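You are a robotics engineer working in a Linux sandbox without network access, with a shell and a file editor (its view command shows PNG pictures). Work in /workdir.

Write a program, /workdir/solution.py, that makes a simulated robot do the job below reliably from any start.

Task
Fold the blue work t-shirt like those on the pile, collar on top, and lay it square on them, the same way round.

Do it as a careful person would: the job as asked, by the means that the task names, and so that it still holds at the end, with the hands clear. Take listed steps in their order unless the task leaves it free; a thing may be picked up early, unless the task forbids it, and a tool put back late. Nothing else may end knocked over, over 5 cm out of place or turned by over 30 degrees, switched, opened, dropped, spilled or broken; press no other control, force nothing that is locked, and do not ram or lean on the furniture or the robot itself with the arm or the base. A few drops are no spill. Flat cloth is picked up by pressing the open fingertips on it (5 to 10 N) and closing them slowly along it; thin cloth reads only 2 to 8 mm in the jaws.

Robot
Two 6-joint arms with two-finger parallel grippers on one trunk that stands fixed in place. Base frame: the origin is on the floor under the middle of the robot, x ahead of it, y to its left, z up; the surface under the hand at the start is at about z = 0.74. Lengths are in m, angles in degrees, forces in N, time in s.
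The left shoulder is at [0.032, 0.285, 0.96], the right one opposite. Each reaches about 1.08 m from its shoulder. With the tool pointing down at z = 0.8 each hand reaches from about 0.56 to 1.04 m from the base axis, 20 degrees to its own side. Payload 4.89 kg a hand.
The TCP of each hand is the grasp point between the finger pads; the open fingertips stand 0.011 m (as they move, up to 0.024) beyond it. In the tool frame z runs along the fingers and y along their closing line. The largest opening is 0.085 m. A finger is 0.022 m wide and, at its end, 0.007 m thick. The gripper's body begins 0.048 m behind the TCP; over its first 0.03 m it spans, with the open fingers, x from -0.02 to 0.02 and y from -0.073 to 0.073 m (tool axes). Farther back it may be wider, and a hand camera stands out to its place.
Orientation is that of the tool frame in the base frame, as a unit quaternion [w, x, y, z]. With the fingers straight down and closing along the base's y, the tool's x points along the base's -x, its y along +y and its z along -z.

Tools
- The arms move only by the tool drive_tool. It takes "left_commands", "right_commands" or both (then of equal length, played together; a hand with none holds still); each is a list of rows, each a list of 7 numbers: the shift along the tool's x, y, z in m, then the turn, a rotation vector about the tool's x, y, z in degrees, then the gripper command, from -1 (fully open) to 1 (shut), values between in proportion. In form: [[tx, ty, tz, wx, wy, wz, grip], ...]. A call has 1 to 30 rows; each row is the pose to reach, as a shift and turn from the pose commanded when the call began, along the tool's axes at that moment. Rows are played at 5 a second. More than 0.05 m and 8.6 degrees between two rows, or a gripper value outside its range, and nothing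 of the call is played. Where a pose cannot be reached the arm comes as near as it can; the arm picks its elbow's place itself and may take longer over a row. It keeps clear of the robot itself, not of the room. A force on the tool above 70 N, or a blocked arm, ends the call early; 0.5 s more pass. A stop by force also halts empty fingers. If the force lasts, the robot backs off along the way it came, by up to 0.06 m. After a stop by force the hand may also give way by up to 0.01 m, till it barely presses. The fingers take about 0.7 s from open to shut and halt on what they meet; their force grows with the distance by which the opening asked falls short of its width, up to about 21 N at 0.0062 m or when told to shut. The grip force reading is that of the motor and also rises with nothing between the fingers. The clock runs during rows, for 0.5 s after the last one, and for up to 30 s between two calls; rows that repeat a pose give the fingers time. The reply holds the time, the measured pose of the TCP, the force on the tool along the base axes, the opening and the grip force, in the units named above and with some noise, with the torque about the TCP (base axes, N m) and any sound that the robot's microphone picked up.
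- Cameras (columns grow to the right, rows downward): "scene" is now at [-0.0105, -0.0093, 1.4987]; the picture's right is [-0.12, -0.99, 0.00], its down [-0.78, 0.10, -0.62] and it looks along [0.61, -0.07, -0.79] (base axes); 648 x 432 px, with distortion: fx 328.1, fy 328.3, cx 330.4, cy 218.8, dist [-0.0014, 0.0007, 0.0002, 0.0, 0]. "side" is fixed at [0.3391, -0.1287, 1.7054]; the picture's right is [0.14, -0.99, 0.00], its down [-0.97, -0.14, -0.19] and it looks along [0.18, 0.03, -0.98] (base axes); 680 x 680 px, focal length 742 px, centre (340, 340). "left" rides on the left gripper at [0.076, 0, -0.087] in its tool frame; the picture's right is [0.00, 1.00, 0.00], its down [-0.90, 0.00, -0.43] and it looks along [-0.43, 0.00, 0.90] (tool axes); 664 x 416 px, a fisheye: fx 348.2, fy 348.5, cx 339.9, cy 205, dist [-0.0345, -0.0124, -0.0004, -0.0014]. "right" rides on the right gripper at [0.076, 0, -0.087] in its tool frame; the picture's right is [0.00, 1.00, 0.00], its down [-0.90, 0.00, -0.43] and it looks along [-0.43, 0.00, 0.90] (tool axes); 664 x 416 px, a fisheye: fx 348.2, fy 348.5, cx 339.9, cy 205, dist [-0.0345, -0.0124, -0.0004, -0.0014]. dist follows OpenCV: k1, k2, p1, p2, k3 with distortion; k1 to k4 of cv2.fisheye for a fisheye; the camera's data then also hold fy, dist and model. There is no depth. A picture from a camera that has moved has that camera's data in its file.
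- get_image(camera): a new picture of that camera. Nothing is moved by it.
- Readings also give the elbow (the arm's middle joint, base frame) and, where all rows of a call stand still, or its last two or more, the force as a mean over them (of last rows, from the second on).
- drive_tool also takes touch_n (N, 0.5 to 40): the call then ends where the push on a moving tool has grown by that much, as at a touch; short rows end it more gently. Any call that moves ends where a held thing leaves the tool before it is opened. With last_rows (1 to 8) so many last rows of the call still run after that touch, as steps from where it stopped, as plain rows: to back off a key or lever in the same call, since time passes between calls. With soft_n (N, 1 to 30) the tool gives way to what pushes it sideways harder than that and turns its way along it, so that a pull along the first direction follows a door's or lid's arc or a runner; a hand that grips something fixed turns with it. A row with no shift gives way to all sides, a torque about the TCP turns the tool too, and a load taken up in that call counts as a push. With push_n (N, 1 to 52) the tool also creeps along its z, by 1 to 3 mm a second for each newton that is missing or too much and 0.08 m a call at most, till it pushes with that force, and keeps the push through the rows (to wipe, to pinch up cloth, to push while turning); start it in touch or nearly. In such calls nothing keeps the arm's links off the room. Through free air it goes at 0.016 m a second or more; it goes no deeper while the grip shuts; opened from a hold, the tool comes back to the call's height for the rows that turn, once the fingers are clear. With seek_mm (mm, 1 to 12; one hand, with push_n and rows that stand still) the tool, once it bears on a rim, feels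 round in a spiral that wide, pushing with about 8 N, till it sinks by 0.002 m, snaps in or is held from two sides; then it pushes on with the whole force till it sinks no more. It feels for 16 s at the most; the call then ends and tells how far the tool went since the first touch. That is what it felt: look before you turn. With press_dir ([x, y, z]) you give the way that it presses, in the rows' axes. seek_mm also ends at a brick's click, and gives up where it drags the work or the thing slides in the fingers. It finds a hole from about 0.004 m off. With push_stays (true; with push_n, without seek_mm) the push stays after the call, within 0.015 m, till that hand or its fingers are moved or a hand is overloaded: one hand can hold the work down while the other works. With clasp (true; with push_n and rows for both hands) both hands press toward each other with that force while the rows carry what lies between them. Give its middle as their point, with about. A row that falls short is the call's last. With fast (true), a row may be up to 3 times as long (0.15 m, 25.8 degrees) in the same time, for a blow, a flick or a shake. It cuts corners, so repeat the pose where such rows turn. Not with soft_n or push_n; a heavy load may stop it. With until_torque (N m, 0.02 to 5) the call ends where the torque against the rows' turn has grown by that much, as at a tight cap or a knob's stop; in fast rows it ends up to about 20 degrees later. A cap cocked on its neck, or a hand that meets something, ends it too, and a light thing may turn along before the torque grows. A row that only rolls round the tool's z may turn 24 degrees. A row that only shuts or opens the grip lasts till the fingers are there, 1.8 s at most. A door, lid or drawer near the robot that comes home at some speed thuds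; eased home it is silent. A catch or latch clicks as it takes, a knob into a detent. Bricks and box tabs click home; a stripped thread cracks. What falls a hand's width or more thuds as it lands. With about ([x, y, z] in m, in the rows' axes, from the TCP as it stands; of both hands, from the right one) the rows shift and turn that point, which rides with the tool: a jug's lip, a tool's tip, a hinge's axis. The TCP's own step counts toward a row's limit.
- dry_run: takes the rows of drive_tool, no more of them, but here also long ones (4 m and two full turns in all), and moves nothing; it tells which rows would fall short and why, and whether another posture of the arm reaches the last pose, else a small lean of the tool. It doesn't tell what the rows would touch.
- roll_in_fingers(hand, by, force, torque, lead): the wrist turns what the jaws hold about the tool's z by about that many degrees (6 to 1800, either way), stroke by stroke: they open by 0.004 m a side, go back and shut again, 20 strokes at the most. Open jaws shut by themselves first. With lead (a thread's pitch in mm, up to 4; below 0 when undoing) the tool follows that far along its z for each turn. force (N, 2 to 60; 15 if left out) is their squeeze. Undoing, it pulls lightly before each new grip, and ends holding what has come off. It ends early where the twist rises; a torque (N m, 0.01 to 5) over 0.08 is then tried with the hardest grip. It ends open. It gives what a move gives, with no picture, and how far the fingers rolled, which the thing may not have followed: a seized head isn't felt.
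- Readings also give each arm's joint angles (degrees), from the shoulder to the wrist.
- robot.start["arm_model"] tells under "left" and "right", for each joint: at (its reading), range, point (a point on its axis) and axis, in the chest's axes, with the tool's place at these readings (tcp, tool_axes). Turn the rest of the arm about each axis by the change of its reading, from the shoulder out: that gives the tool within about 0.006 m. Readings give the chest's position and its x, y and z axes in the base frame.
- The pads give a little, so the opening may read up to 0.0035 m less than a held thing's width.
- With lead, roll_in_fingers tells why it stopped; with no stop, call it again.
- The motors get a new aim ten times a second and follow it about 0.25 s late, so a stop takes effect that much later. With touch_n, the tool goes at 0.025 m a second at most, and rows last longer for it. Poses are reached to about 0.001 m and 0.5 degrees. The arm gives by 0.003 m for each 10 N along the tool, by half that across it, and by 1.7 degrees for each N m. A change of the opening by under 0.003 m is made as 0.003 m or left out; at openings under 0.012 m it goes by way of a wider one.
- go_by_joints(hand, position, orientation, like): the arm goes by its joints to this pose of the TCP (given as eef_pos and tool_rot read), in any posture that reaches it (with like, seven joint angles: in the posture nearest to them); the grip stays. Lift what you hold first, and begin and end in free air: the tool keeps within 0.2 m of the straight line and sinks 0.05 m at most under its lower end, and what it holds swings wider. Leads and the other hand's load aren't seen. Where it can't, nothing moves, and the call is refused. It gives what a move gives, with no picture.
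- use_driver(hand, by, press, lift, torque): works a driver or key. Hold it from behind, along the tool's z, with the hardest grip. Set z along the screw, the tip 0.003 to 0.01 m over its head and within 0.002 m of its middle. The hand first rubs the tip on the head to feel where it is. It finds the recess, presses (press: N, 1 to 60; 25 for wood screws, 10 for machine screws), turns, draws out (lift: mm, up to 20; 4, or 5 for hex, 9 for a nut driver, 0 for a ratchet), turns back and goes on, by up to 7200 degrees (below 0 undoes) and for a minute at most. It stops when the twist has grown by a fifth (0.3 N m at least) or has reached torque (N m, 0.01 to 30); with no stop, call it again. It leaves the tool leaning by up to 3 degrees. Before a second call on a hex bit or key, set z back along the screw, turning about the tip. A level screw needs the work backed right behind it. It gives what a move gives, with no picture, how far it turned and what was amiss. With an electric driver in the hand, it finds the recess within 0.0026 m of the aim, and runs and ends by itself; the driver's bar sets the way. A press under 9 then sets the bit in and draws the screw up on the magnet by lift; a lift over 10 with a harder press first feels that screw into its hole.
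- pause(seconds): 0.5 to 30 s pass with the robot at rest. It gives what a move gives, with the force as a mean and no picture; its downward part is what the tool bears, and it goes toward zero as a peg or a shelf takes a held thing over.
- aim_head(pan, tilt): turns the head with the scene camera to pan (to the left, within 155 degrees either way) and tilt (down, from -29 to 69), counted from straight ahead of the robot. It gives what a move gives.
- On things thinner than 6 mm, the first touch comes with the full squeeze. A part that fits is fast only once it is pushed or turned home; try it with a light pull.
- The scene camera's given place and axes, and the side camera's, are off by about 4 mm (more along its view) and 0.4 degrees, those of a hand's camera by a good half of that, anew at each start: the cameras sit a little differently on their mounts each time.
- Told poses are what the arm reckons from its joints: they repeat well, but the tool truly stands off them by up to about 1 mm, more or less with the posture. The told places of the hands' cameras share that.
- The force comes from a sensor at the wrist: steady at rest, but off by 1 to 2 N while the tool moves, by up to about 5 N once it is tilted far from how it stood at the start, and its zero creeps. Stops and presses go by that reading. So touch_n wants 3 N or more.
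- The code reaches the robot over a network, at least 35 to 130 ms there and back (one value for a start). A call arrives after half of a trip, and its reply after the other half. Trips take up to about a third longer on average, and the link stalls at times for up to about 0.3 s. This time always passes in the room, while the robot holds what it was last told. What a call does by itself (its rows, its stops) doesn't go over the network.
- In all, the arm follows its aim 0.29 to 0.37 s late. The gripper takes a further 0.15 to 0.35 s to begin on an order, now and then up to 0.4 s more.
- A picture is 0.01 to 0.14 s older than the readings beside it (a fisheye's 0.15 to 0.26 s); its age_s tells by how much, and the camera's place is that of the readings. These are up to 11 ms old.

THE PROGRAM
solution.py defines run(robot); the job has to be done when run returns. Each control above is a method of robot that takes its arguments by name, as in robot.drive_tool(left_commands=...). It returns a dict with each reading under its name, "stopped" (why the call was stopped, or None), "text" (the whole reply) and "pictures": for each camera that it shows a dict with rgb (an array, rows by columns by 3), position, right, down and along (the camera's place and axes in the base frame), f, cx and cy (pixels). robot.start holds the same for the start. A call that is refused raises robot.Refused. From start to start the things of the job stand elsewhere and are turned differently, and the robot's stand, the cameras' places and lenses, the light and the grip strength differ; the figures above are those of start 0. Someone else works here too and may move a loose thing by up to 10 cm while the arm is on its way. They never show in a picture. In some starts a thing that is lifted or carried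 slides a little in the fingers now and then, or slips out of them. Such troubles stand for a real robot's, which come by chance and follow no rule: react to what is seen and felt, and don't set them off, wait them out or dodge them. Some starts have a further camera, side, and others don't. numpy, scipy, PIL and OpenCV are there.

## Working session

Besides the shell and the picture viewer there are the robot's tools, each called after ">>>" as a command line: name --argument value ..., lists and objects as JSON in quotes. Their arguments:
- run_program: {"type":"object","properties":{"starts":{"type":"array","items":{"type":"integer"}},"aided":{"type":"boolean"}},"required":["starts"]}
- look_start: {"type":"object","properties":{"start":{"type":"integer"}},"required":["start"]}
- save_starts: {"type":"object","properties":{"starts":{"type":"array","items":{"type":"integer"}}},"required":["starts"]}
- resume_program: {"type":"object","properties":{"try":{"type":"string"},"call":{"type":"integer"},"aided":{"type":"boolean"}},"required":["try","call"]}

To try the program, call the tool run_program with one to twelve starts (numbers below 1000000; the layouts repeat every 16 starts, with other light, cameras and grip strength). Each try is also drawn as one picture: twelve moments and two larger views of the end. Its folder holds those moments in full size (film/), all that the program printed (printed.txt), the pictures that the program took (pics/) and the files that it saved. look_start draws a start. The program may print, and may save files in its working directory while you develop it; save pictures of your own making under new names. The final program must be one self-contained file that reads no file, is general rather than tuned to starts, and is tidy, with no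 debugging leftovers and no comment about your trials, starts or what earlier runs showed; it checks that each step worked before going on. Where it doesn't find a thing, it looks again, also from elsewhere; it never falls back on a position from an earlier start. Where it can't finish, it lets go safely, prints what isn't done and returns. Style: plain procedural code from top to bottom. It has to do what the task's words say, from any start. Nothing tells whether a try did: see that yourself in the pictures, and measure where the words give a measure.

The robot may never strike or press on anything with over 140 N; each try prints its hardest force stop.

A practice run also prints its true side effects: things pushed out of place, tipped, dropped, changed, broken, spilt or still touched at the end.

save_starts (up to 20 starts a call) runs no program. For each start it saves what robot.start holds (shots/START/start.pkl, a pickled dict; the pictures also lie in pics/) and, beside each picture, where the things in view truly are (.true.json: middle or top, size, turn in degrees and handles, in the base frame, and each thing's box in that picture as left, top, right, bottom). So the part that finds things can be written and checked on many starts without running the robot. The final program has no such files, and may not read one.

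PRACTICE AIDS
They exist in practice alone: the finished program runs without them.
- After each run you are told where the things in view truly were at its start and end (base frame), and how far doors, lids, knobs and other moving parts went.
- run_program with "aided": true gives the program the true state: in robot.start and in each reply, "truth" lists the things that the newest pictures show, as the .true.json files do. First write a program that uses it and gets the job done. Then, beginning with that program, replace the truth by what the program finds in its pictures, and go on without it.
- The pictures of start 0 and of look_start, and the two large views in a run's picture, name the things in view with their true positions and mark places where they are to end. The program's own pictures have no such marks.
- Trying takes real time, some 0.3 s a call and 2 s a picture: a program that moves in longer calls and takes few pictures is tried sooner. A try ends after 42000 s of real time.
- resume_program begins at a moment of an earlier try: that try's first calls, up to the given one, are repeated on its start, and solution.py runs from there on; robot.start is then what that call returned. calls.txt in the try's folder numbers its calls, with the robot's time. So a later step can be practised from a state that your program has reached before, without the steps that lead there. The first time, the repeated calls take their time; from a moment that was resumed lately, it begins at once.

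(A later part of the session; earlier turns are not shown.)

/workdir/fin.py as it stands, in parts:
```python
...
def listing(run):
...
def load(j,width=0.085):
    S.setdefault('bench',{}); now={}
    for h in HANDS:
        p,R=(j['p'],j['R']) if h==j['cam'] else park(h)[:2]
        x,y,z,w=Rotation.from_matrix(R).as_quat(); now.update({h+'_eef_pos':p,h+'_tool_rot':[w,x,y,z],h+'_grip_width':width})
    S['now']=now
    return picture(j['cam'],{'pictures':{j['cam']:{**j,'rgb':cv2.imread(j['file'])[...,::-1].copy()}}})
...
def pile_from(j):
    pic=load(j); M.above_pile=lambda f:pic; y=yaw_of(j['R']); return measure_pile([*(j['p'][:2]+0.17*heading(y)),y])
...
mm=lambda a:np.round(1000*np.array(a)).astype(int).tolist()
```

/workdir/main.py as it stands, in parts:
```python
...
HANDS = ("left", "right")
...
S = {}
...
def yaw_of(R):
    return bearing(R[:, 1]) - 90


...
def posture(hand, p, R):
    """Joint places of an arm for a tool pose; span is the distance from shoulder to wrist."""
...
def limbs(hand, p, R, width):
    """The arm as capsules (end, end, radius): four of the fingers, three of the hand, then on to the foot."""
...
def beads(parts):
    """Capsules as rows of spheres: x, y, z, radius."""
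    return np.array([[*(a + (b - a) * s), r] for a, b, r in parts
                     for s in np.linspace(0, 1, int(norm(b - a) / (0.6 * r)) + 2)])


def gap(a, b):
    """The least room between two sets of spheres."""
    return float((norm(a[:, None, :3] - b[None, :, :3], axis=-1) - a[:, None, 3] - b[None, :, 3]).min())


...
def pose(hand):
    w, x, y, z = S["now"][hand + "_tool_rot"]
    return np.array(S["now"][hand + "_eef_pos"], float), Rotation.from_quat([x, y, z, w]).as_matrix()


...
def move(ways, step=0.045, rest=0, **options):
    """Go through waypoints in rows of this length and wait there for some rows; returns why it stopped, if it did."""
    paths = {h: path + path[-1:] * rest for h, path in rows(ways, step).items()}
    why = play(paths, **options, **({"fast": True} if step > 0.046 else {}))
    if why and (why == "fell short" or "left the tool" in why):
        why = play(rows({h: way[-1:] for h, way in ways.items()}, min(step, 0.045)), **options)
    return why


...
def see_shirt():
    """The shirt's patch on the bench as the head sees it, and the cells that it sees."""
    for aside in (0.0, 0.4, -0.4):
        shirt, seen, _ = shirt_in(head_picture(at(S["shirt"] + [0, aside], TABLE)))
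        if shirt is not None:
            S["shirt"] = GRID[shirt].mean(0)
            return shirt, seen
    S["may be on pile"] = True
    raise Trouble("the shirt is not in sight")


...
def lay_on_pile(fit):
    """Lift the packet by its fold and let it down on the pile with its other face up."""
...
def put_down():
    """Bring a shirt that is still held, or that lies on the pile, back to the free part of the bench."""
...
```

View /workdir/v/m0.png

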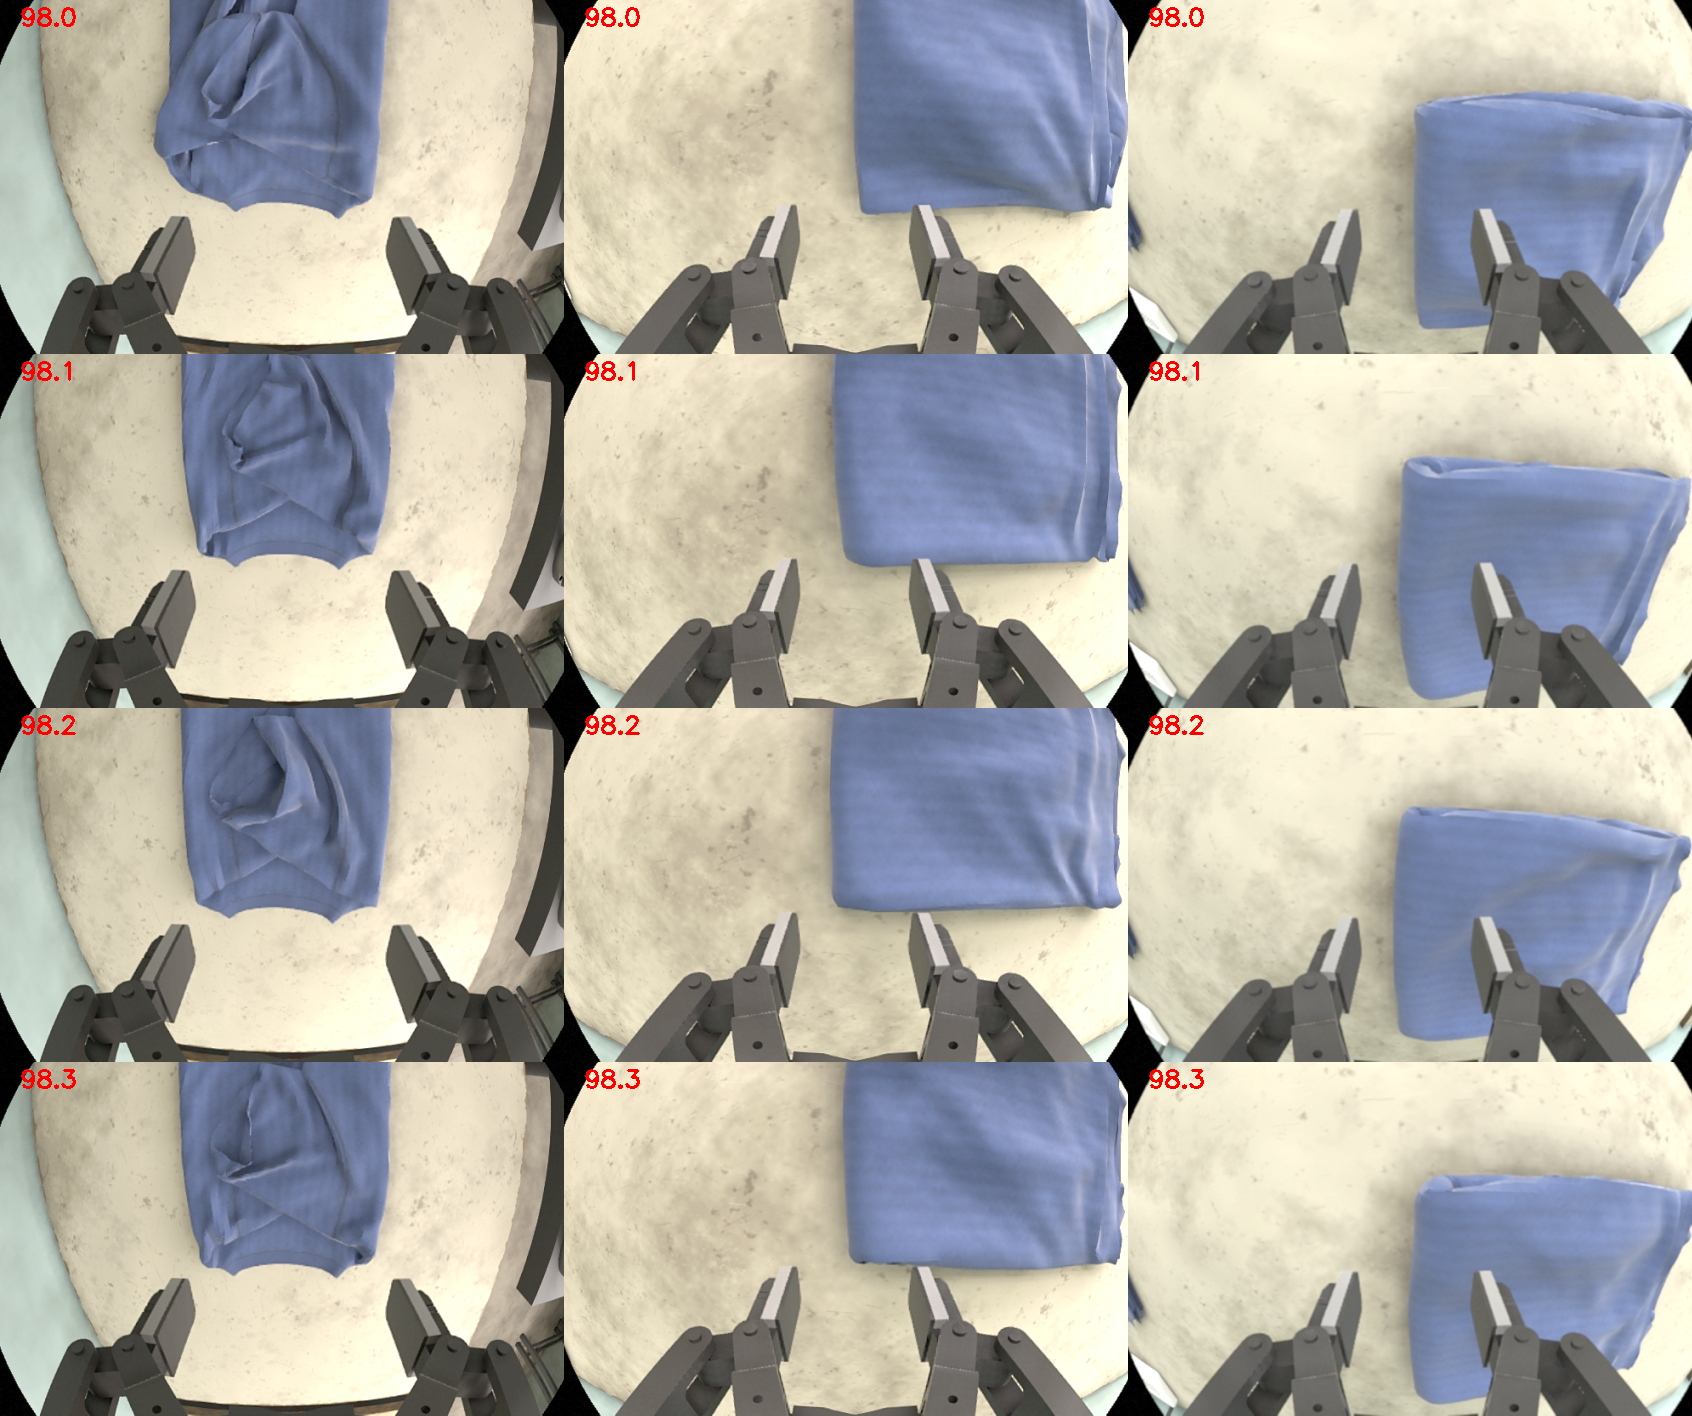

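```bash
cd /workdir; cat > f4.py <<'E'
from fin import *
def setp(h,p,R,w):
    x,y,z,q=Rotation.from_matrix(R).as_quat(); S['now'].update({h+'_eef_pos':p,h+'_tool_rot':[q,x,y,z],h+'_grip_width':w})
L={j['n']:j for j in listing('036_start98')}
for a,b,pl in ((685,686,683),(847,848,845)):
  for lost in HANDS:
    P=pile_from(L[pl] if pl in L else L[max(n for n in L if n<a)]); S.update(pile=P,bench={'front':.25,'left':.84,'back':1.04},jaw={h:0 for h in HANDS}); S['may be on pile']=False
    for h,n in zip(HANDS,(a,b)):
        R=L[n]['R']; setp(h,L[n]['p']+[0,0.037,-0.118],R,0.0065)
    calls=[0]; W={h:0.0065 for h in HANDS}
    def play(paths,**o):
        calls[0]+=1; n=len(next(iter(paths.values()))); k=8 if calls[0]==1 else n
        Pp={h:paths.get(h,[(*pose(h),0.03)]*n) for h in HANDS}
        g=[gap(beads(limbs('left',*x)),beads(limbs('right',*y))) for x,y in zip(Pp['left'],Pp['right'])]
        print('  rows',n,list(paths),'gap',mm(min(g)),*( [mm(g[:14]),[round(posture('left',*x[:2])['span'],2) for x in Pp['left']][::2]] if calls[0]<3 else []))
        if calls[0]==1: W[lost]=0
        for h in paths: setp(h,*paths[h][k-1][:2],max(W[h],paths[h][k-1][2])); S['jaw'][h]=paths[h][k-1][2]
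        return 'left the tool' if calls[0]==1 else None
    M.play=play; M.take_end=lambda *a:True; print(a,lost,P,yaw_of(L[a]['R']))
    try: lay_on_pile(np.array([0.62,0.48,yaw_of(L[a]['R'])-90]))
    except Trouble as e: print(e); put_down()
E
export OMP_NUM_THREADS=1 OPENBLAS_NUM_THREADS=1; python3 f4.py; grep -h -B2 -A2 'left the tool' runs/03[1245]_*/log.txt | grep -E '^t=|>>|--' | cut -c1-170 | head -150
```

```text
685 left [ 0.53490364 -0.46215342  2.59383631] -0.39267040324867253
  rows 49 ['left', 'right'] gap 20 [60, 94, 90, 83, 72, 57, 42, 26, 23, 21, 20, 21, 23, 26] [np.float64(0.67), np.float64(0.7), np.float64(0.7), np.float64(0.71), np.float64(0.72), np.float64(0.74), np.float64(0.76), np.float64(0.78), np.float64(0.79), np.float64(0.79), np.float64(0.78), np.float64(0.78), np.float64(0.77), np.float64(0.77), np.float64(0.76), np.float64(0.77), np.float64(0.78), np.float64(0.79), np.float64(0.79), np.float64(0.8), np.float64(0.79), np.float64(0.8), np.float64(0.8), np.float64(0.8), np.float64(0.8)]
  rows 22 ['left', 'right'] gap 34 [51, 71, 60, 51, 44, 38, 35, 34, 35, 39, 44, 51, 59, 67] [np.float64(0.71), np.float64(0.71), np.float64(0.7), np.float64(0.69), np.float64(0.69), np.float64(0.68), np.float64(0.69), np.float64(0.7), np.float64(0.71), np.float64(0.74), np.float64(0.78)]
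the cloth was lost on the way
  rows 1 ['left'] gap 84
  rows 15 ['left'] gap 84
  rows 35 ['right'] gap 246
  rows 1 ['right'] gap 249
  rows 10 ['right'] gap 244
685 right [ 0.53490364 -0.46215342  2.59383631] -0.39267040324867253
  rows 49 ['left', 'right'] gap 20 [60, 94, 90, 83, 72, 57, 42, 26, 23, 21, 20, 21, 23, 26] [np.float64(0.67), np.float64(0.7), np.float64(0.7), np.float64(0.71), np.float64(0.72), np.float64(0.74), np.float64(0.76), np.float64(0.78), np.float64(0.79), np.float64(0.79), np.float64(0.78), np.float64(0.78), np.float64(0.77), np.float64(0.77), np.float64(0.76), np.float64(0.77), np.float64(0.78), np.float64(0.79), np.float64(0.79), np.float64(0.8), np.float64(0.79), np.float64(0.8), np.float64(0.8), np.float64(0.8), np.float64(0.8)]
  rows 22 ['left', 'right'] gap 34 [51, 71, 60, 51, 44, 38, 35, 34, 35, 39, 44, 51, 59, 67] [np.float64(0.71), np.float64(0.71), np.float64(0.7), np.float64(0.69), np.float64(0.69), np.float64(0.68), np.float64(0.69), np.float64(0.7), np.float64(0.71), np.float64(0.74), np.float64(0.78)]
the cloth was lost on the way
  rows 1 ['right'] gap 84
  rows 9 ['right'] gap 41
  rows 29 ['left'] gap 87
  rows 1 ['left'] gap 367
  rows 8 ['left'] gap 334
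847 left [ 0.53524431 -0.46302512  2.62719889] -1.6852516419346273
  rows 48 ['left', 'right'] gap 21 [60, 94, 90, 83, 71, 56, 40, 23, 21, 21, 21, 22, 24, 27] [np.float64(0.66), np.float64(0.69), np.float64(0.69), np.float64(0.7), np.float64(0.71), np.float64(0.73), np.float64(0.75), np.float64(0.78), np.float64(0.79), np.float64(0.79), np.float64(0.78), np.float64(0.77), np.float64(0.77), np.float64(0.76), np.float64(0.77), np.float64(0.77), np.float64(0.78), np.float64(0.79), np.float64(0.79), np.float64(0.79), np.float64(0.79), np.float64(0.8), np.float64(0.8), np.float64(0.8)]
  rows 22 ['left', 'right'] gap 32 [48, 70, 59, 50, 42, 36, 33, 32, 33, 37, 42, 49, 57, 66] [np.float64(0.71), np.float64(0.7), np.float64(0.7), np.float64(0.69), np.float64(0.68), np.float64(0.68), np.float64(0.68), np.float64(0.7), np.float64(0.71), np.float64(0.74), np.float64(0.78)]
the cloth was lost on the way
  rows 1 ['left'] gap 86
  rows 15 ['left'] gap 86
  rows 35 ['right'] gap 246
  rows 1 ['right'] gap 249
  rows 10 ['right'] gap 244
847 right [ 0.53524431 -0.46302512  2.62719889] -1.6852516419346273
  rows 48 ['left', 'right'] gap 21 [60, 94, 90, 83, 71, 56, 40, 23, 21, 21, 21, 22, 24, 27] [np.float64(0.66), np.float64(0.69), np.float64(0.69), np.float64(0.7), np.float64(0.71), np.float64(0.73), np.float64(0.75), np.float64(0.78), np.float64(0.79), np.float64(0.79), np.float64(0.78), np.float64(0.77), np.float64(0.77), np.float64(0.76), np.float64(0.77), np.float64(0.77), np.float64(0.78), np.float64(0.79), np.float64(0.79), np.float64(0.79), np.float64(0.79), np.float64(0.8), np.float64(0.8), np.float64(0.8)]
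  rows 22 ['left', 'right'] gap 32 [48, 70, 59, 50, 42, 36, 33, 32, 33, 37, 42, 49, 57, 66] [np.float64(0.71), np.float64(0.7), np.float64(0.7), np.float64(0.69), np.float64(0.68), np.float64(0.68), np.float64(0.68), np.float64(0.7), np.float64(0.71), np.float64(0.74), np.float64(0.78)]
the cloth was lost on the way
  rows 1 ['right'] gap 86
  rows 9 ['right'] gap 41
  rows 29 ['left'] gap 86
  rows 1 ['left'] gap 367
  rows 8 ['left'] gap 334
t=150.7 n=2 real=34 | l [0.684 0.586 0.766] F[1.0, -1.9, 9.3] w=0.0057 | r [ 0.718 -0.032  0.766] F[2.1, 1.2, 9.1] w=0.0053
t=154.2 n=14 real=70 | l [0.652 0.426 1.446] F[0.1, -0.6, -0.9] w=0.0034 | r [ 0.648 -0.19   1.346] F[-0.1, 0.1, -0.7] w=0.0042
   >> stopped in row 3 (right hand): the held thing left the tool; the commanded pose is now the measured one
t=155.8 n=3 real=24 | l [0.648 0.447 1.45 ] F[0.8, 0.0, -1.5] w=0.0034 | r [ 0.648 -0.213  1.351] F[-0.2, -0.1, -0.3] w=0.0015
t=156.7 n=1 real=15 | l [0.648 0.446 1.45 ] F[0.4, -0.1, -1.2] w=0.0034 | r [ 0.648 -0.213  1.35 ] F[-0.2, -0.7, -0.3] w=0.0
--
t=486.3 n=9 real=1 | l [0.42  0.62  1.049] F[-0.5, -0.3, 0.1] w=0.0452 | r [ 0.717 -0.114  0.877] F[0.5, -2.5, -0.6] w=0.0802
t=490.2 n=16 real=22 | l [0.42  0.62  1.049] F[-0.2, -0.1, 0.6] w=0.0452 | r [ 0.778 -0.252  0.764] F[-1.5, 3.0, 5.7] w=0.0825
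   >> stopped in row 3 (right hand): the held thing left the tool; the commanded pose is now the measured one
t=491.3 n=5 real=3 | l [0.42  0.62  1.049] F[0.0, -0.2, -0.2] w=0.0452 | r [ 0.771 -0.222  0.811] F[0.1, -1.8, -0.1] w=0.0802
t=492.6 n=3 real=1 | l [0.42  0.62  1.049] F[0.1, 0.3, 0.1] w=0.0452 | r [ 0.768 -0.215  0.917] F[0.1, -1.5, -0.1] w=0.0802
--
t=15.0 n=5 real=44 | l [0.42 0.62 1.05] F[0.1, -0.2, 0.4] w=0.0452 | r [0.426 0.008 0.77 ] F[-1.0, 3.0, 20.0] w=0.032
t=16.9 n=2 real=55 | l [0.42  0.619 1.05 ] F[0.0, 0.0, 0.4] w=0.0452 | r [0.425 0.004 0.765] F[-0.7, -2.5, 23.3] w=0.0248
   >> stopped in row 4 (right hand): the held thing left the tool; the commanded pose is now the measured one
t=18.2 n=14 real=28 | l [0.42  0.619 1.05 ] F[-0.5, 0.1, 0.1] w=0.0452 | r [0.428 0.002 0.988] F[-0.5, 0.1, -0.8] w=0.0
t=21.6 n=13 real=20 | l [0.42 0.62 1.05] F[-0.5, 0.1, 0.2] w=0.0452 | r [0.549 0.004 1.56 ] F[1.6, -3.4, -0.8] w=0.0
--
t=368.9 n=8 real=1 | l [0.42 0.62 1.05] F[-0.1, 0.4, 0.1] w=0.0447 | r [ 0.586 -0.218  0.878] F[-2.1, -0.5, -0.5] w=0.0808
t=373.6 n=16 real=4 | l [0.419 0.621 1.05 ] F[0.7, 1.1, 0.5] w=0.0447 | r [ 0.649 -0.412  0.768] F[-2.9, 7.6, 12.4] w=0.0844
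   >> stopped in row 3 (right hand): the held thing left the tool; the commanded pose is now the measured one
t=374.8 n=5 real=1 | l [0.42 0.62 1.05] F[0.6, 0.9, 0.2] w=0.0447 | r [ 0.655 -0.383  0.817] F[-1.9, -0.5, -0.5] w=0.0792
t=376.0 n=3 real=1 | l [0.42 0.62 1.05] F[1.1, 0.4, -0.1] w=0.0447 | r [ 0.657 -0.374  0.917] F[-1.9, 0.6, -1.3] w=0.0792
--
t=376.2 n=7 real=1 | l [0.42 0.62 1.05] F[-0.2, 0.4, -1.3] w=0.0448 | r [ 0.647 -0.207  0.878] F[-0.4, 0.1, 1.8] w=0.0804
t=379.8 n=13 real=3 | l [0.42 0.62 1.05] F[-0.5, 0.6, -1.3] w=0.0448 | r [ 0.713 -0.321  0.765] F[-1.8, 4.9, 10.2] w=0.0824
   >> stopped in row 3 (right hand): the held thing left the tool; the commanded pose is now the measured one
t=381.0 n=5 real=1 | l [0.42 0.62 1.05] F[-0.4, 0.6, -1.2] w=0.0448 | r [ 0.706 -0.29   0.802] F[0.5, -0.4, 1.5] w=0.0792
t=383.3 n=3 real=1 | l [0.42 0.62 1.05] F[-0.3, 0.5, -0.9] w=0.0448 | r [ 0.703 -0.282  0.916] F[1.1, -0.4, 1.2] w=0.0792
--
t=356.1 n=7 real=1 | l [0.42 0.62 1.05] F[-0.4, 0.9, -0.3] w=0.0451 | r [ 0.622 -0.255  0.876] F[1.0, 0.0, -0.5] w=0.0803
t=359.9 n=16 real=3 | l [0.42  0.621 1.051] F[-0.2, 0.7, -0.5] w=0.0451 | r [ 0.685 -0.424  0.768] F[-2.2, 8.7, 12.6] w=0.0832
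   >> stopped in row 3 (right hand): the held thing left the tool; the commanded pose is now the measured one
t=361.0 n=5 real=1 | l [0.42  0.62  1.051] F[-0.3, 1.1, -0.1] w=0.0451 | r [ 0.677 -0.397  0.818] F[-0.1, 0.6, -1.0] w=0.0803
t=362.3 n=3 real=1 | l [0.42  0.62  1.051] F[-0.6, 1.0, -0.1] w=0.0451 | r [ 0.674 -0.388  0.916] F[0.2, 1.1, -0.4] w=0.0803
--
t=192.8 n=2 real=64 | l [0.671 0.418 0.766] F[2.2, 0.8, 10.0] w=0.0053 | r [ 0.666 -0.209  0.767] F[-0.4, -0.1, 13.5] w=0.0053
t=196.4 n=14 real=97 | l [0.505 0.352 1.447] F[0.1, 0.1, -1.2] w=0.0032 | r [ 0.502 -0.276  1.346] F[1.0, 0.7, -1.4] w=0.0046
   >> stopped in row 3 (right hand): the held thing left the tool; the commanded pose is now the measured one
t=197.9 n=3 real=33 | l [0.499 0.37  1.45 ] F[-0.2, 0.7, -0.9] w=0.0032 | r [ 0.5   -0.297  1.35 ] F[0.5, 0.4, -0.6] w=0.0
t=198.9 n=1 real=22 | l [0.499 0.37  1.45 ] F[0.1, 0.1, -1.3] w=0.0032 | r [ 0.5   -0.297  1.35 ] F[0.5, 0.2, 0.2] w=0.0
--
t=306.2 n=9 real=2 | l [0.42 0.62 1.05] F[-0.4, -0.5, 0.7] w=0.0453 | r [ 0.712 -0.074  0.877] F[-2.8, -0.2, 0.4] w=0.08
t=310.8 n=16 real=56 | l [0.42 0.62 1.05] F[-0.3, -0.5, -0.1] w=0.0453 | r [ 0.783 -0.226  0.766] F[-5.4, 7.4, 8.6] w=0.0823
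   >> stopped in row 3 (right hand): the held thing left the tool; the commanded pose is now the measured one
t=312.0 n=5 real=1 | l [0.42 0.62 1.05] F[-0.3, -0.3, 0.1] w=0.0453 | r [ 0.784 -0.196  0.809] F[-2.0, -0.3, 0.4] w=0.0796
t=313.3 n=3 real=1 | l [0.42 0.62 1.05] F[-1.0, -0.2, 0.3] w=0.0453 | r [ 0.784 -0.188  0.916] F[-3.1, 0.2, 0.1] w=0.0796
--
t=254.0 n=9 real=2 | l [0.418 0.621 1.049] F[-0.2, -0.3, -0.1] w=0.0456 | r [ 0.722 -0.113  0.877] F[0.3, -2.0, -0.7] w=0.0802
t=258.5 n=16 real=84 | l [0.418 0.62  1.049] F[-0.7, -0.2, 0.9] w=0.0456 | r [ 0.778 -0.251  0.765] F[-2.7, 3.6, 7.9] w=0.0821
   >> stopped in row 3 (right hand): the held thing left the tool; the commanded pose is now the measured one
t=259.6 n=5 real=2 | l [0.418 0.621 1.049] F[-0.1, 0.8, 0.1] w=0.0456 | r [ 0.77  -0.221  0.81 ] F[-0.2, -2.0, 0.2] w=0.0794
t=260.9 n=3 real=1 | l [0.418 0.621 1.049] F[-0.1, 0.0, 0.0] w=0.0456 | r [ 0.768 -0.214  0.917] F[-0.5, -2.4, 0.0] w=0.0794
--
t=345.6 n=9 real=2 | l [0.419 0.621 1.05 ] F[-1.7, -0.4, -0.5] w=0.0448 | r [ 0.505 -0.292  0.877] F[-1.1, 1.2, -0.2] w=0.0799
t=352.6 n=28 real=81 | l [0.419 0.62  1.05 ] F[-1.2, 0.2, 0.0] w=0.0448 | r [ 0.61  -0.724  0.761] F[-3.9, 4.7, 5.4] w=0.0864
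   >> stopped in row 3 (right hand): the held thing left the tool; the commanded pose is now the measured one
t=353.7 n=5 real=21 | l [0.419 0.62  1.05 ] F[-1.7, -0.1, -0.7] w=0.0448 | r [ 0.624 -0.692  0.821] F[-1.0, -0.9, -1.2] w=0.0808
t=355.1 n=3 real=4 | l [0.419 0.62  1.05 ] F[-1.4, 0.2, -0.6] w=0.0448 | r [ 0.625 -0.686  0.917] F[-1.7, 0.0, -1.6] w=0.0799
--
t=329.8 n=9 real=2 | l [0.42  0.621 1.05 ] F[0.0, 0.2, -0.7] w=0.0447 | r [ 0.589 -0.214  0.878] F[-1.5, -0.3, -0.5] w=0.0804
t=334.6 n=16 real=40 | l [0.419 0.621 1.05 ] F[0.6, 0.5, -0.3] w=0.0447 | r [ 0.65  -0.408  0.767] F[-3.8, 7.3, 12.3] w=0.0832
   >> stopped in row 3 (right hand): the held thing left the tool; the commanded pose is now the measured one
t=335.6 n=5 real=2 | l [0.42  0.621 1.05 ] F[-0.2, 0.4, 0.2] w=0.0447 | r [ 0.657 -0.382  0.795] F[-1.2, -0.2, -1.0] w=0.0788
t=336.9 n=3 real=1 | l [0.42 0.62 1.05] F[-0.6, 0.1, 0.7] w=0.0447 | r [ 0.659 -0.372  0.917] F[-1.5, 0.1, -0.9] w=0.0788
--
t=198.4 n=2 real=64 | l [0.638 0.485 0.766] F[2.0, -0.3, 9.1] w=0.0052 | r [ 0.66  -0.14   0.766] F[-0.4, 0.0, 11.0] w=0.0036
t=202.0 n=14 real=97 | l [0.507 0.412 1.448] F[0.1, -0.3, -0.5] w=0.004 | r [ 0.5   -0.21   1.346] F[-1.1, 0.3, -0.4] w=0.0032
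   >> stopped in row 3 (left hand): the held thing left the tool; the commanded pose is now the measured one
t=203.5 n=3 real=34 | l [0.5   0.432 1.45 ] F[0.2, -0.5, 0.0] w=0.0 | r [ 0.5   -0.235  1.35 ] F[-0.3, 0.0, -1.0] w=0.0032
t=204.4 n=1 real=30 | l [0.5   0.432 1.45 ] F[0.4, -0.3, 0.0] w=0.0 | r [ 0.5   -0.234  1.35 ] F[-1.0, 0.1, -0.8] w=0.0032
--
t=301.0 n=9 real=2 | l [0.42 0.62 1.05] F[-0.5, 0.4, -0.5] w=0.0455 | r [ 0.619 -0.228  0.877] F[1.5, -0.3, 0.7] w=0.0803
t=304.9 n=16 real=50 | l [0.42 0.62 1.05] F[-0.4, 0.9, -0.4] w=0.0455 | r [ 0.685 -0.427  0.766] F[-0.2, 5.9, 8.2] w=0.0825
   >> stopped in row 3 (right hand): the held thing left the tool; the commanded pose is now the measured one
t=305.9 n=5 real=11 | l [0.42 0.62 1.05] F[-0.2, 0.6, 0.0] w=0.0455 | r [ 0.677 -0.395  0.81 ] F[0.3, 0.8, -0.5] w=0.0803
t=307.2 n=3 real=1 | l [0.42 0.62 1.05] F[-0.5, 0.4, 0.0] w=0.0455 | r [ 0.674 -0.389  0.917] F[0.9, 1.0, -0.8] w=0.0803
--
t=14.2 n=5 real=57 | l [0.42 0.62 1.05] F[-0.2, 0.1, 0.6] w=0.0452 | r [0.622 0.1   0.768] F[-1.6, 3.0, 13.1] w=0.042
t=16.0 n=2 real=68 | l [0.42 0.62 1.05] F[0.2, -0.1, 0.5] w=0.0452 | r [0.622 0.096 0.768] F[-1.8, 3.1, 20.0] w=0.0068
   >> stopped in row 13 (right hand): the held thing left the tool; the commanded pose is now the measured one
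t=18.8 n=13 real=81 | l [0.421 0.62  1.05 ] F[-0.4, -0.8, 1.1] w=0.0452 | r [0.647 0.1   1.551] F[-2.0, -2.0, 0.1] w=0.0
t=19.7 n=1 real=23 | l [0.42 0.62 1.05] F[-0.2, -0.7, 0.8] w=0.0452 | r [0.639 0.098 1.56 ] F[-1.9, -2.1, -0.1] w=0.0
--
t=35.8 n=2 real=44 | l [0.557 0.422 0.767] F[1.2, -0.9, 15.1] w=0.0058 | r [5.490e-01 1.000e-03 1.248e+00] F[0.8, -0.2, -1.1] w=0.0013
t=39.2 n=13 real=69 | l [0.508 0.571 1.394] F[-0.2, -1.0, -0.4] w=0.0038 | r [ 0.5   -0.076  1.4  ] F[0.7, 0.5, -1.0] w=0.0016
   >> stopped in row 1 (right hand): the held thing left the tool; the commanded pose is now the measured one
t=40.7 n=5 real=30 | l [0.506 0.589 1.396] F[-0.5, 0.0, -1.4] w=0.0038 | r [ 0.501 -0.093  1.4  ] F[0.0, 0.2, -0.2] w=0.0
t=44.7 n=4 real=94 | l [0.5   0.668 1.4  ] F[-0.4, -0.2, -1.0] w=0.0038 | r [ 0.5   -0.172  1.4  ] F[1.0, 0.1, 0.1] w=0.0
--
t=16.4 n=5 real=32 | l [0.42  0.621 1.05 ] F[0.2, 0.1, 0.3] w=0.0451 | r [ 0.504 -0.497  0.768] F[-0.9, 3.8, 17.7] w=0.0432
t=18.6 n=2 real=94 | l [0.42  0.621 1.05 ] F[0.1, -0.1, 0.4] w=0.0451 | r [ 0.504 -0.498  0.769] F[-3.2, 1.3, 28.5] w=0.0127
   >> stopped in row 14 (right hand): the held thing left the tool; the commanded pose is now the measured one
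t=22.1 n=16 real=91 | l [0.421 0.62  1.049] F[0.1, -0.3, 0.1] w=0.0451 | r [ 0.562 -0.034  1.535] F[1.2, 0.9, 1.8] w=0.0
t=23.0 n=1 real=22 | l [0.42  0.621 1.05 ] F[-0.3, -0.3, 0.1] w=0.0451 | r [ 0.55  -0.032  1.56 ] F[1.2, 0.7, 1.5] w=0.0
--
t=290.2 n=8 real=2 | l [0.419 0.622 1.05 ] F[0.4, 0.2, 0.3] w=0.0448 | r [ 0.504 -0.264  0.876] F[1.6, -0.2, 1.0] w=0.0805
t=297.1 n=28 real=128 | l [0.419 0.622 1.05 ] F[0.4, -0.3, 0.6] w=0.0448 | r [ 0.611 -0.725  0.76 ] F[0.3, 5.4, 8.0] w=0.0872
   >> stopped in row 3 (right hand): the held thing left the tool; the commanded pose is now the measured one
t=298.5 n=5 real=20 | l [0.419 0.621 1.05 ] F[-0.2, -0.2, 0.6] w=0.0448 | r [ 0.623 -0.691  0.809] F[0.8, 0.4, 0.7] w=0.0799
t=299.8 n=3 real=1 | l [0.419 0.621 1.05 ] F[0.7, -0.3, 0.1] w=0.0448 | r [ 0.624 -0.683  0.916] F[1.4, 0.0, -0.3] w=0.0799
--
t=301.4 n=8 real=1 | l [0.42  0.621 1.05 ] F[-0.1, 0.5, -0.6] w=0.0448 | r [ 0.586 -0.183  0.877] F[-2.2, -0.7, 1.3] w=0.0804
t=306.9 n=20 real=84 | l [0.42 0.62 1.05] F[0.2, 0.6, -0.8] w=0.0448 | r [ 0.653 -0.41   0.764] F[-2.9, 7.1, 13.2] w=0.0824
   >> stopped in row 3 (right hand): the held thing left the tool; the commanded pose is now the measured one
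t=308.2 n=5 real=39 | l [0.42 0.62 1.05] F[-0.1, -0.8, -0.6] w=0.0448 | r [ 0.661 -0.376  0.816] F[-1.5, -0.8, 1.5] w=0.0788
t=309.6 n=3 real=1 | l [0.42 0.62 1.05] F[0.1, -0.5, -0.4] w=0.0448 | r [ 0.664 -0.367  0.916] F[-0.9, -0.9, 1.5] w=0.0788
--
t=261.1 n=8 real=1 | l [0.42 0.62 1.05] F[0.0, -0.2, -0.1] w=0.0447 | r [ 0.705 -0.049  0.874] F[-0.7, 1.8, -0.3] w=0.0809
t=265.0 n=16 real=4 | l [0.42 0.62 1.05] F[0.0, -0.4, 0.1] w=0.0447 | r [ 0.782 -0.227  0.763] F[-2.9, 5.6, 4.9] w=0.0824
   >> stopped in row 3 (right hand): the held thing left the tool; the commanded pose is now the measured one
t=266.1 n=5 real=1 | l [0.42 0.62 1.05] F[-0.1, -0.6, 0.2] w=0.0447 | r [ 0.782 -0.192  0.808] F[-1.3, 0.9, -1.7] w=0.0809
t=268.3 n=3 real=2 | l [0.42 0.62 1.05] F[-0.1, -0.3, 0.1] w=0.0447 | r [ 0.782 -0.184  0.916] F[-1.4, 0.7, -0.7] w=0.0809
--
t=664.3 n=8 real=1 | l [0.42 0.62 1.05] F[-0.3, -0.7, 0.3] w=0.0447 | r [ 0.711 -0.047  0.876] F[-1.0, 0.8, -1.4] w=0.0803
t=668.1 n=16 real=51 | l [0.42 0.62 1.05] F[-0.8, -0.5, -0.1] w=0.0447 | r [ 0.78  -0.227  0.762] F[-2.8, 5.6, 5.2] w=0.0824
   >> stopped in row 3 (right hand): the held thing left the tool; the commanded pose is now the measured one
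t=669.1 n=5 real=22 | l [0.42 0.62 1.05] F[-0.5, -0.6, -0.6] w=0.0447 | r [ 0.782 -0.191  0.808] F[-1.4, 0.8, -2.1] w=0.0803
t=670.4 n=3 real=1 | l [0.42 0.62 1.05] F[-0.4, -0.5, -0.2] w=0.0447 | r [ 0.782 -0.184  0.916] F[-1.4, 0.5, -2.3] w=0.0803
--
t=281.9 n=5 real=54 | l [0.418 0.618 1.05 ] F[-0.2, -0.7, 0.0] w=0.0451 | r [0.673 0.245 0.769] F[-1.8, -0.7, 10.2] w=0.0407
t=283.9 n=2 real=91 | l [0.417 0.618 1.05 ] F[-0.4, -0.8, 0.2] w=0.0451 | r [0.671 0.244 0.769] F[-3.3, 1.8, 15.6] w=0.0063
   >> stopped in row 4 (right hand): the held thing left the tool; the commanded pose is now the measured one
t=285.5 n=14 real=45 | l [0.418 0.619 1.05 ] F[0.2, 0.8, 0.3] w=0.0451 | r [0.667 0.227 1.04 ] F[-0.1, 0.2, 0.1] w=0.0
t=288.6 n=12 real=17 | l [0.42 0.62 1.05] F[-0.5, -0.2, 0.7] w=0.0451 | r [0.639 0.122 1.56 ] F[0.9, -0.2, 2.7] w=0.0
--
t=208.6 n=5 real=23 | l [0.647 0.622 0.764] F[-1.7, -0.9, 5.2] w=0.0405 | r [0.601 0.042 0.765] F[-1.2, -1.7, 7.7] w=0.0408
t=210.5 n=2 real=58 | l [0.647 0.622 0.766] F[0.4, -0.2, 8.6] w=0.0033 | r [0.601 0.043 0.767] F[-1.2, 0.9, 11.0] w=0.0081
   >> stopped in row 5 (right hand): the held thing left the tool; the commanded pose is now the measured one
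t=212.2 n=13 real=48 | l [0.589 0.561 1.032] F[0.2, 0.2, -0.7] w=0.0033 | r [ 0.56  -0.018  1.031] F[-0.2, 0.1, 0.4] w=0.0
t=215.0 n=9 real=66 | l [0.5   0.517 1.404] F[-0.5, 0.2, -1.9] w=0.0033 | r [ 0.5   -0.065  1.397] F[-0.5, 0.3, 0.3] w=0.0
--
t=538.9 n=13 real=40 | l [0.504 0.553 1.401] F[-0.4, -0.2, -1.5] w=0.0045 | r [ 0.506 -0.067  1.391] F[-0.1, 0.5, 0.2] w=0.0024
t=540.2 n=3 real=11 | l [0.5   0.568 1.405] F[0.0, -1.4, -1.5] w=0.0048 | r [ 0.5   -0.078  1.396] F[-0.5, 1.3, 0.3] w=0.0024
   >> stopped in row 2 (left hand): the held thing left the tool; the commanded pose is now the measured one
t=541.6 n=2 real=13 | l [0.5   0.577 1.404] F[-0.2, -0.1, -0.2] w=0.0024 | r [ 0.5   -0.087  1.396] F[-0.3, -0.3, -1.0] w=0.0024
t=542.5 n=1 real=12 | l [0.5   0.577 1.404] F[-0.3, -0.2, -0.2] w=0.0 | r [ 0.5   -0.087  1.396] F[-0.2, 0.0, -0.2] w=0.0024
--
t=16.8 n=5 real=50 | l [0.42 0.62 1.05] F[-0.1, -0.2, -0.2] w=0.0451 | r [ 0.508 -0.5    0.766] F[-0.9, 1.8, 14.1] w=0.0429
t=18.0 n=2 real=40 | l [0.42 0.62 1.05] F[-0.2, -0.2, 0.0] w=0.0451 | r [ 0.507 -0.502  0.767] F[-2.0, -5.7, 22.6] w=0.0196
   >> stopped in row 3 (right hand): the held thing left the tool; the commanded pose is now the measured one
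t=19.3 n=16 real=30 | l [0.42 0.62 1.05] F[-0.4, 0.1, 0.2] w=0.0451 | r [ 0.508 -0.502  0.932] F[-1.4, -0.6, -0.6] w=0.0
t=23.7 n=18 real=17 | l [0.42 0.62 1.05] F[-0.2, 0.3, 0.0] w=0.0451 | r [ 0.55  -0.042  1.56 ] F[-0.1, -0.7, 0.9] w=0.0
--
t=270.9 n=8 real=1 | l [0.42 0.62 1.05] F[0.6, 0.8, -0.4] w=0.0446 | r [ 0.385 -0.036  0.875] F[0.3, -1.9, 0.6] w=0.0803
t=275.6 n=20 real=6 | l [0.42 0.62 1.05] F[0.2, 0.7, 0.0] w=0.0446 | r [ 0.404 -0.313  0.761] F[0.5, 3.6, 6.2] w=0.0842
   >> stopped in row 3 (right hand): the held thing left the tool; the commanded pose is now the measured one
t=276.6 n=5 real=1 | l [0.42 0.62 1.05] F[0.2, 0.8, 0.1] w=0.0446 | r [ 0.4   -0.277  0.808] F[0.1, -1.5, -0.1] w=0.0796
t=278.0 n=3 real=1 | l [0.42 0.62 1.05] F[0.1, 0.3, 0.3] w=0.0446 | r [ 0.398 -0.27   0.916] F[0.1, -1.6, -0.2] w=0.0796
--
```

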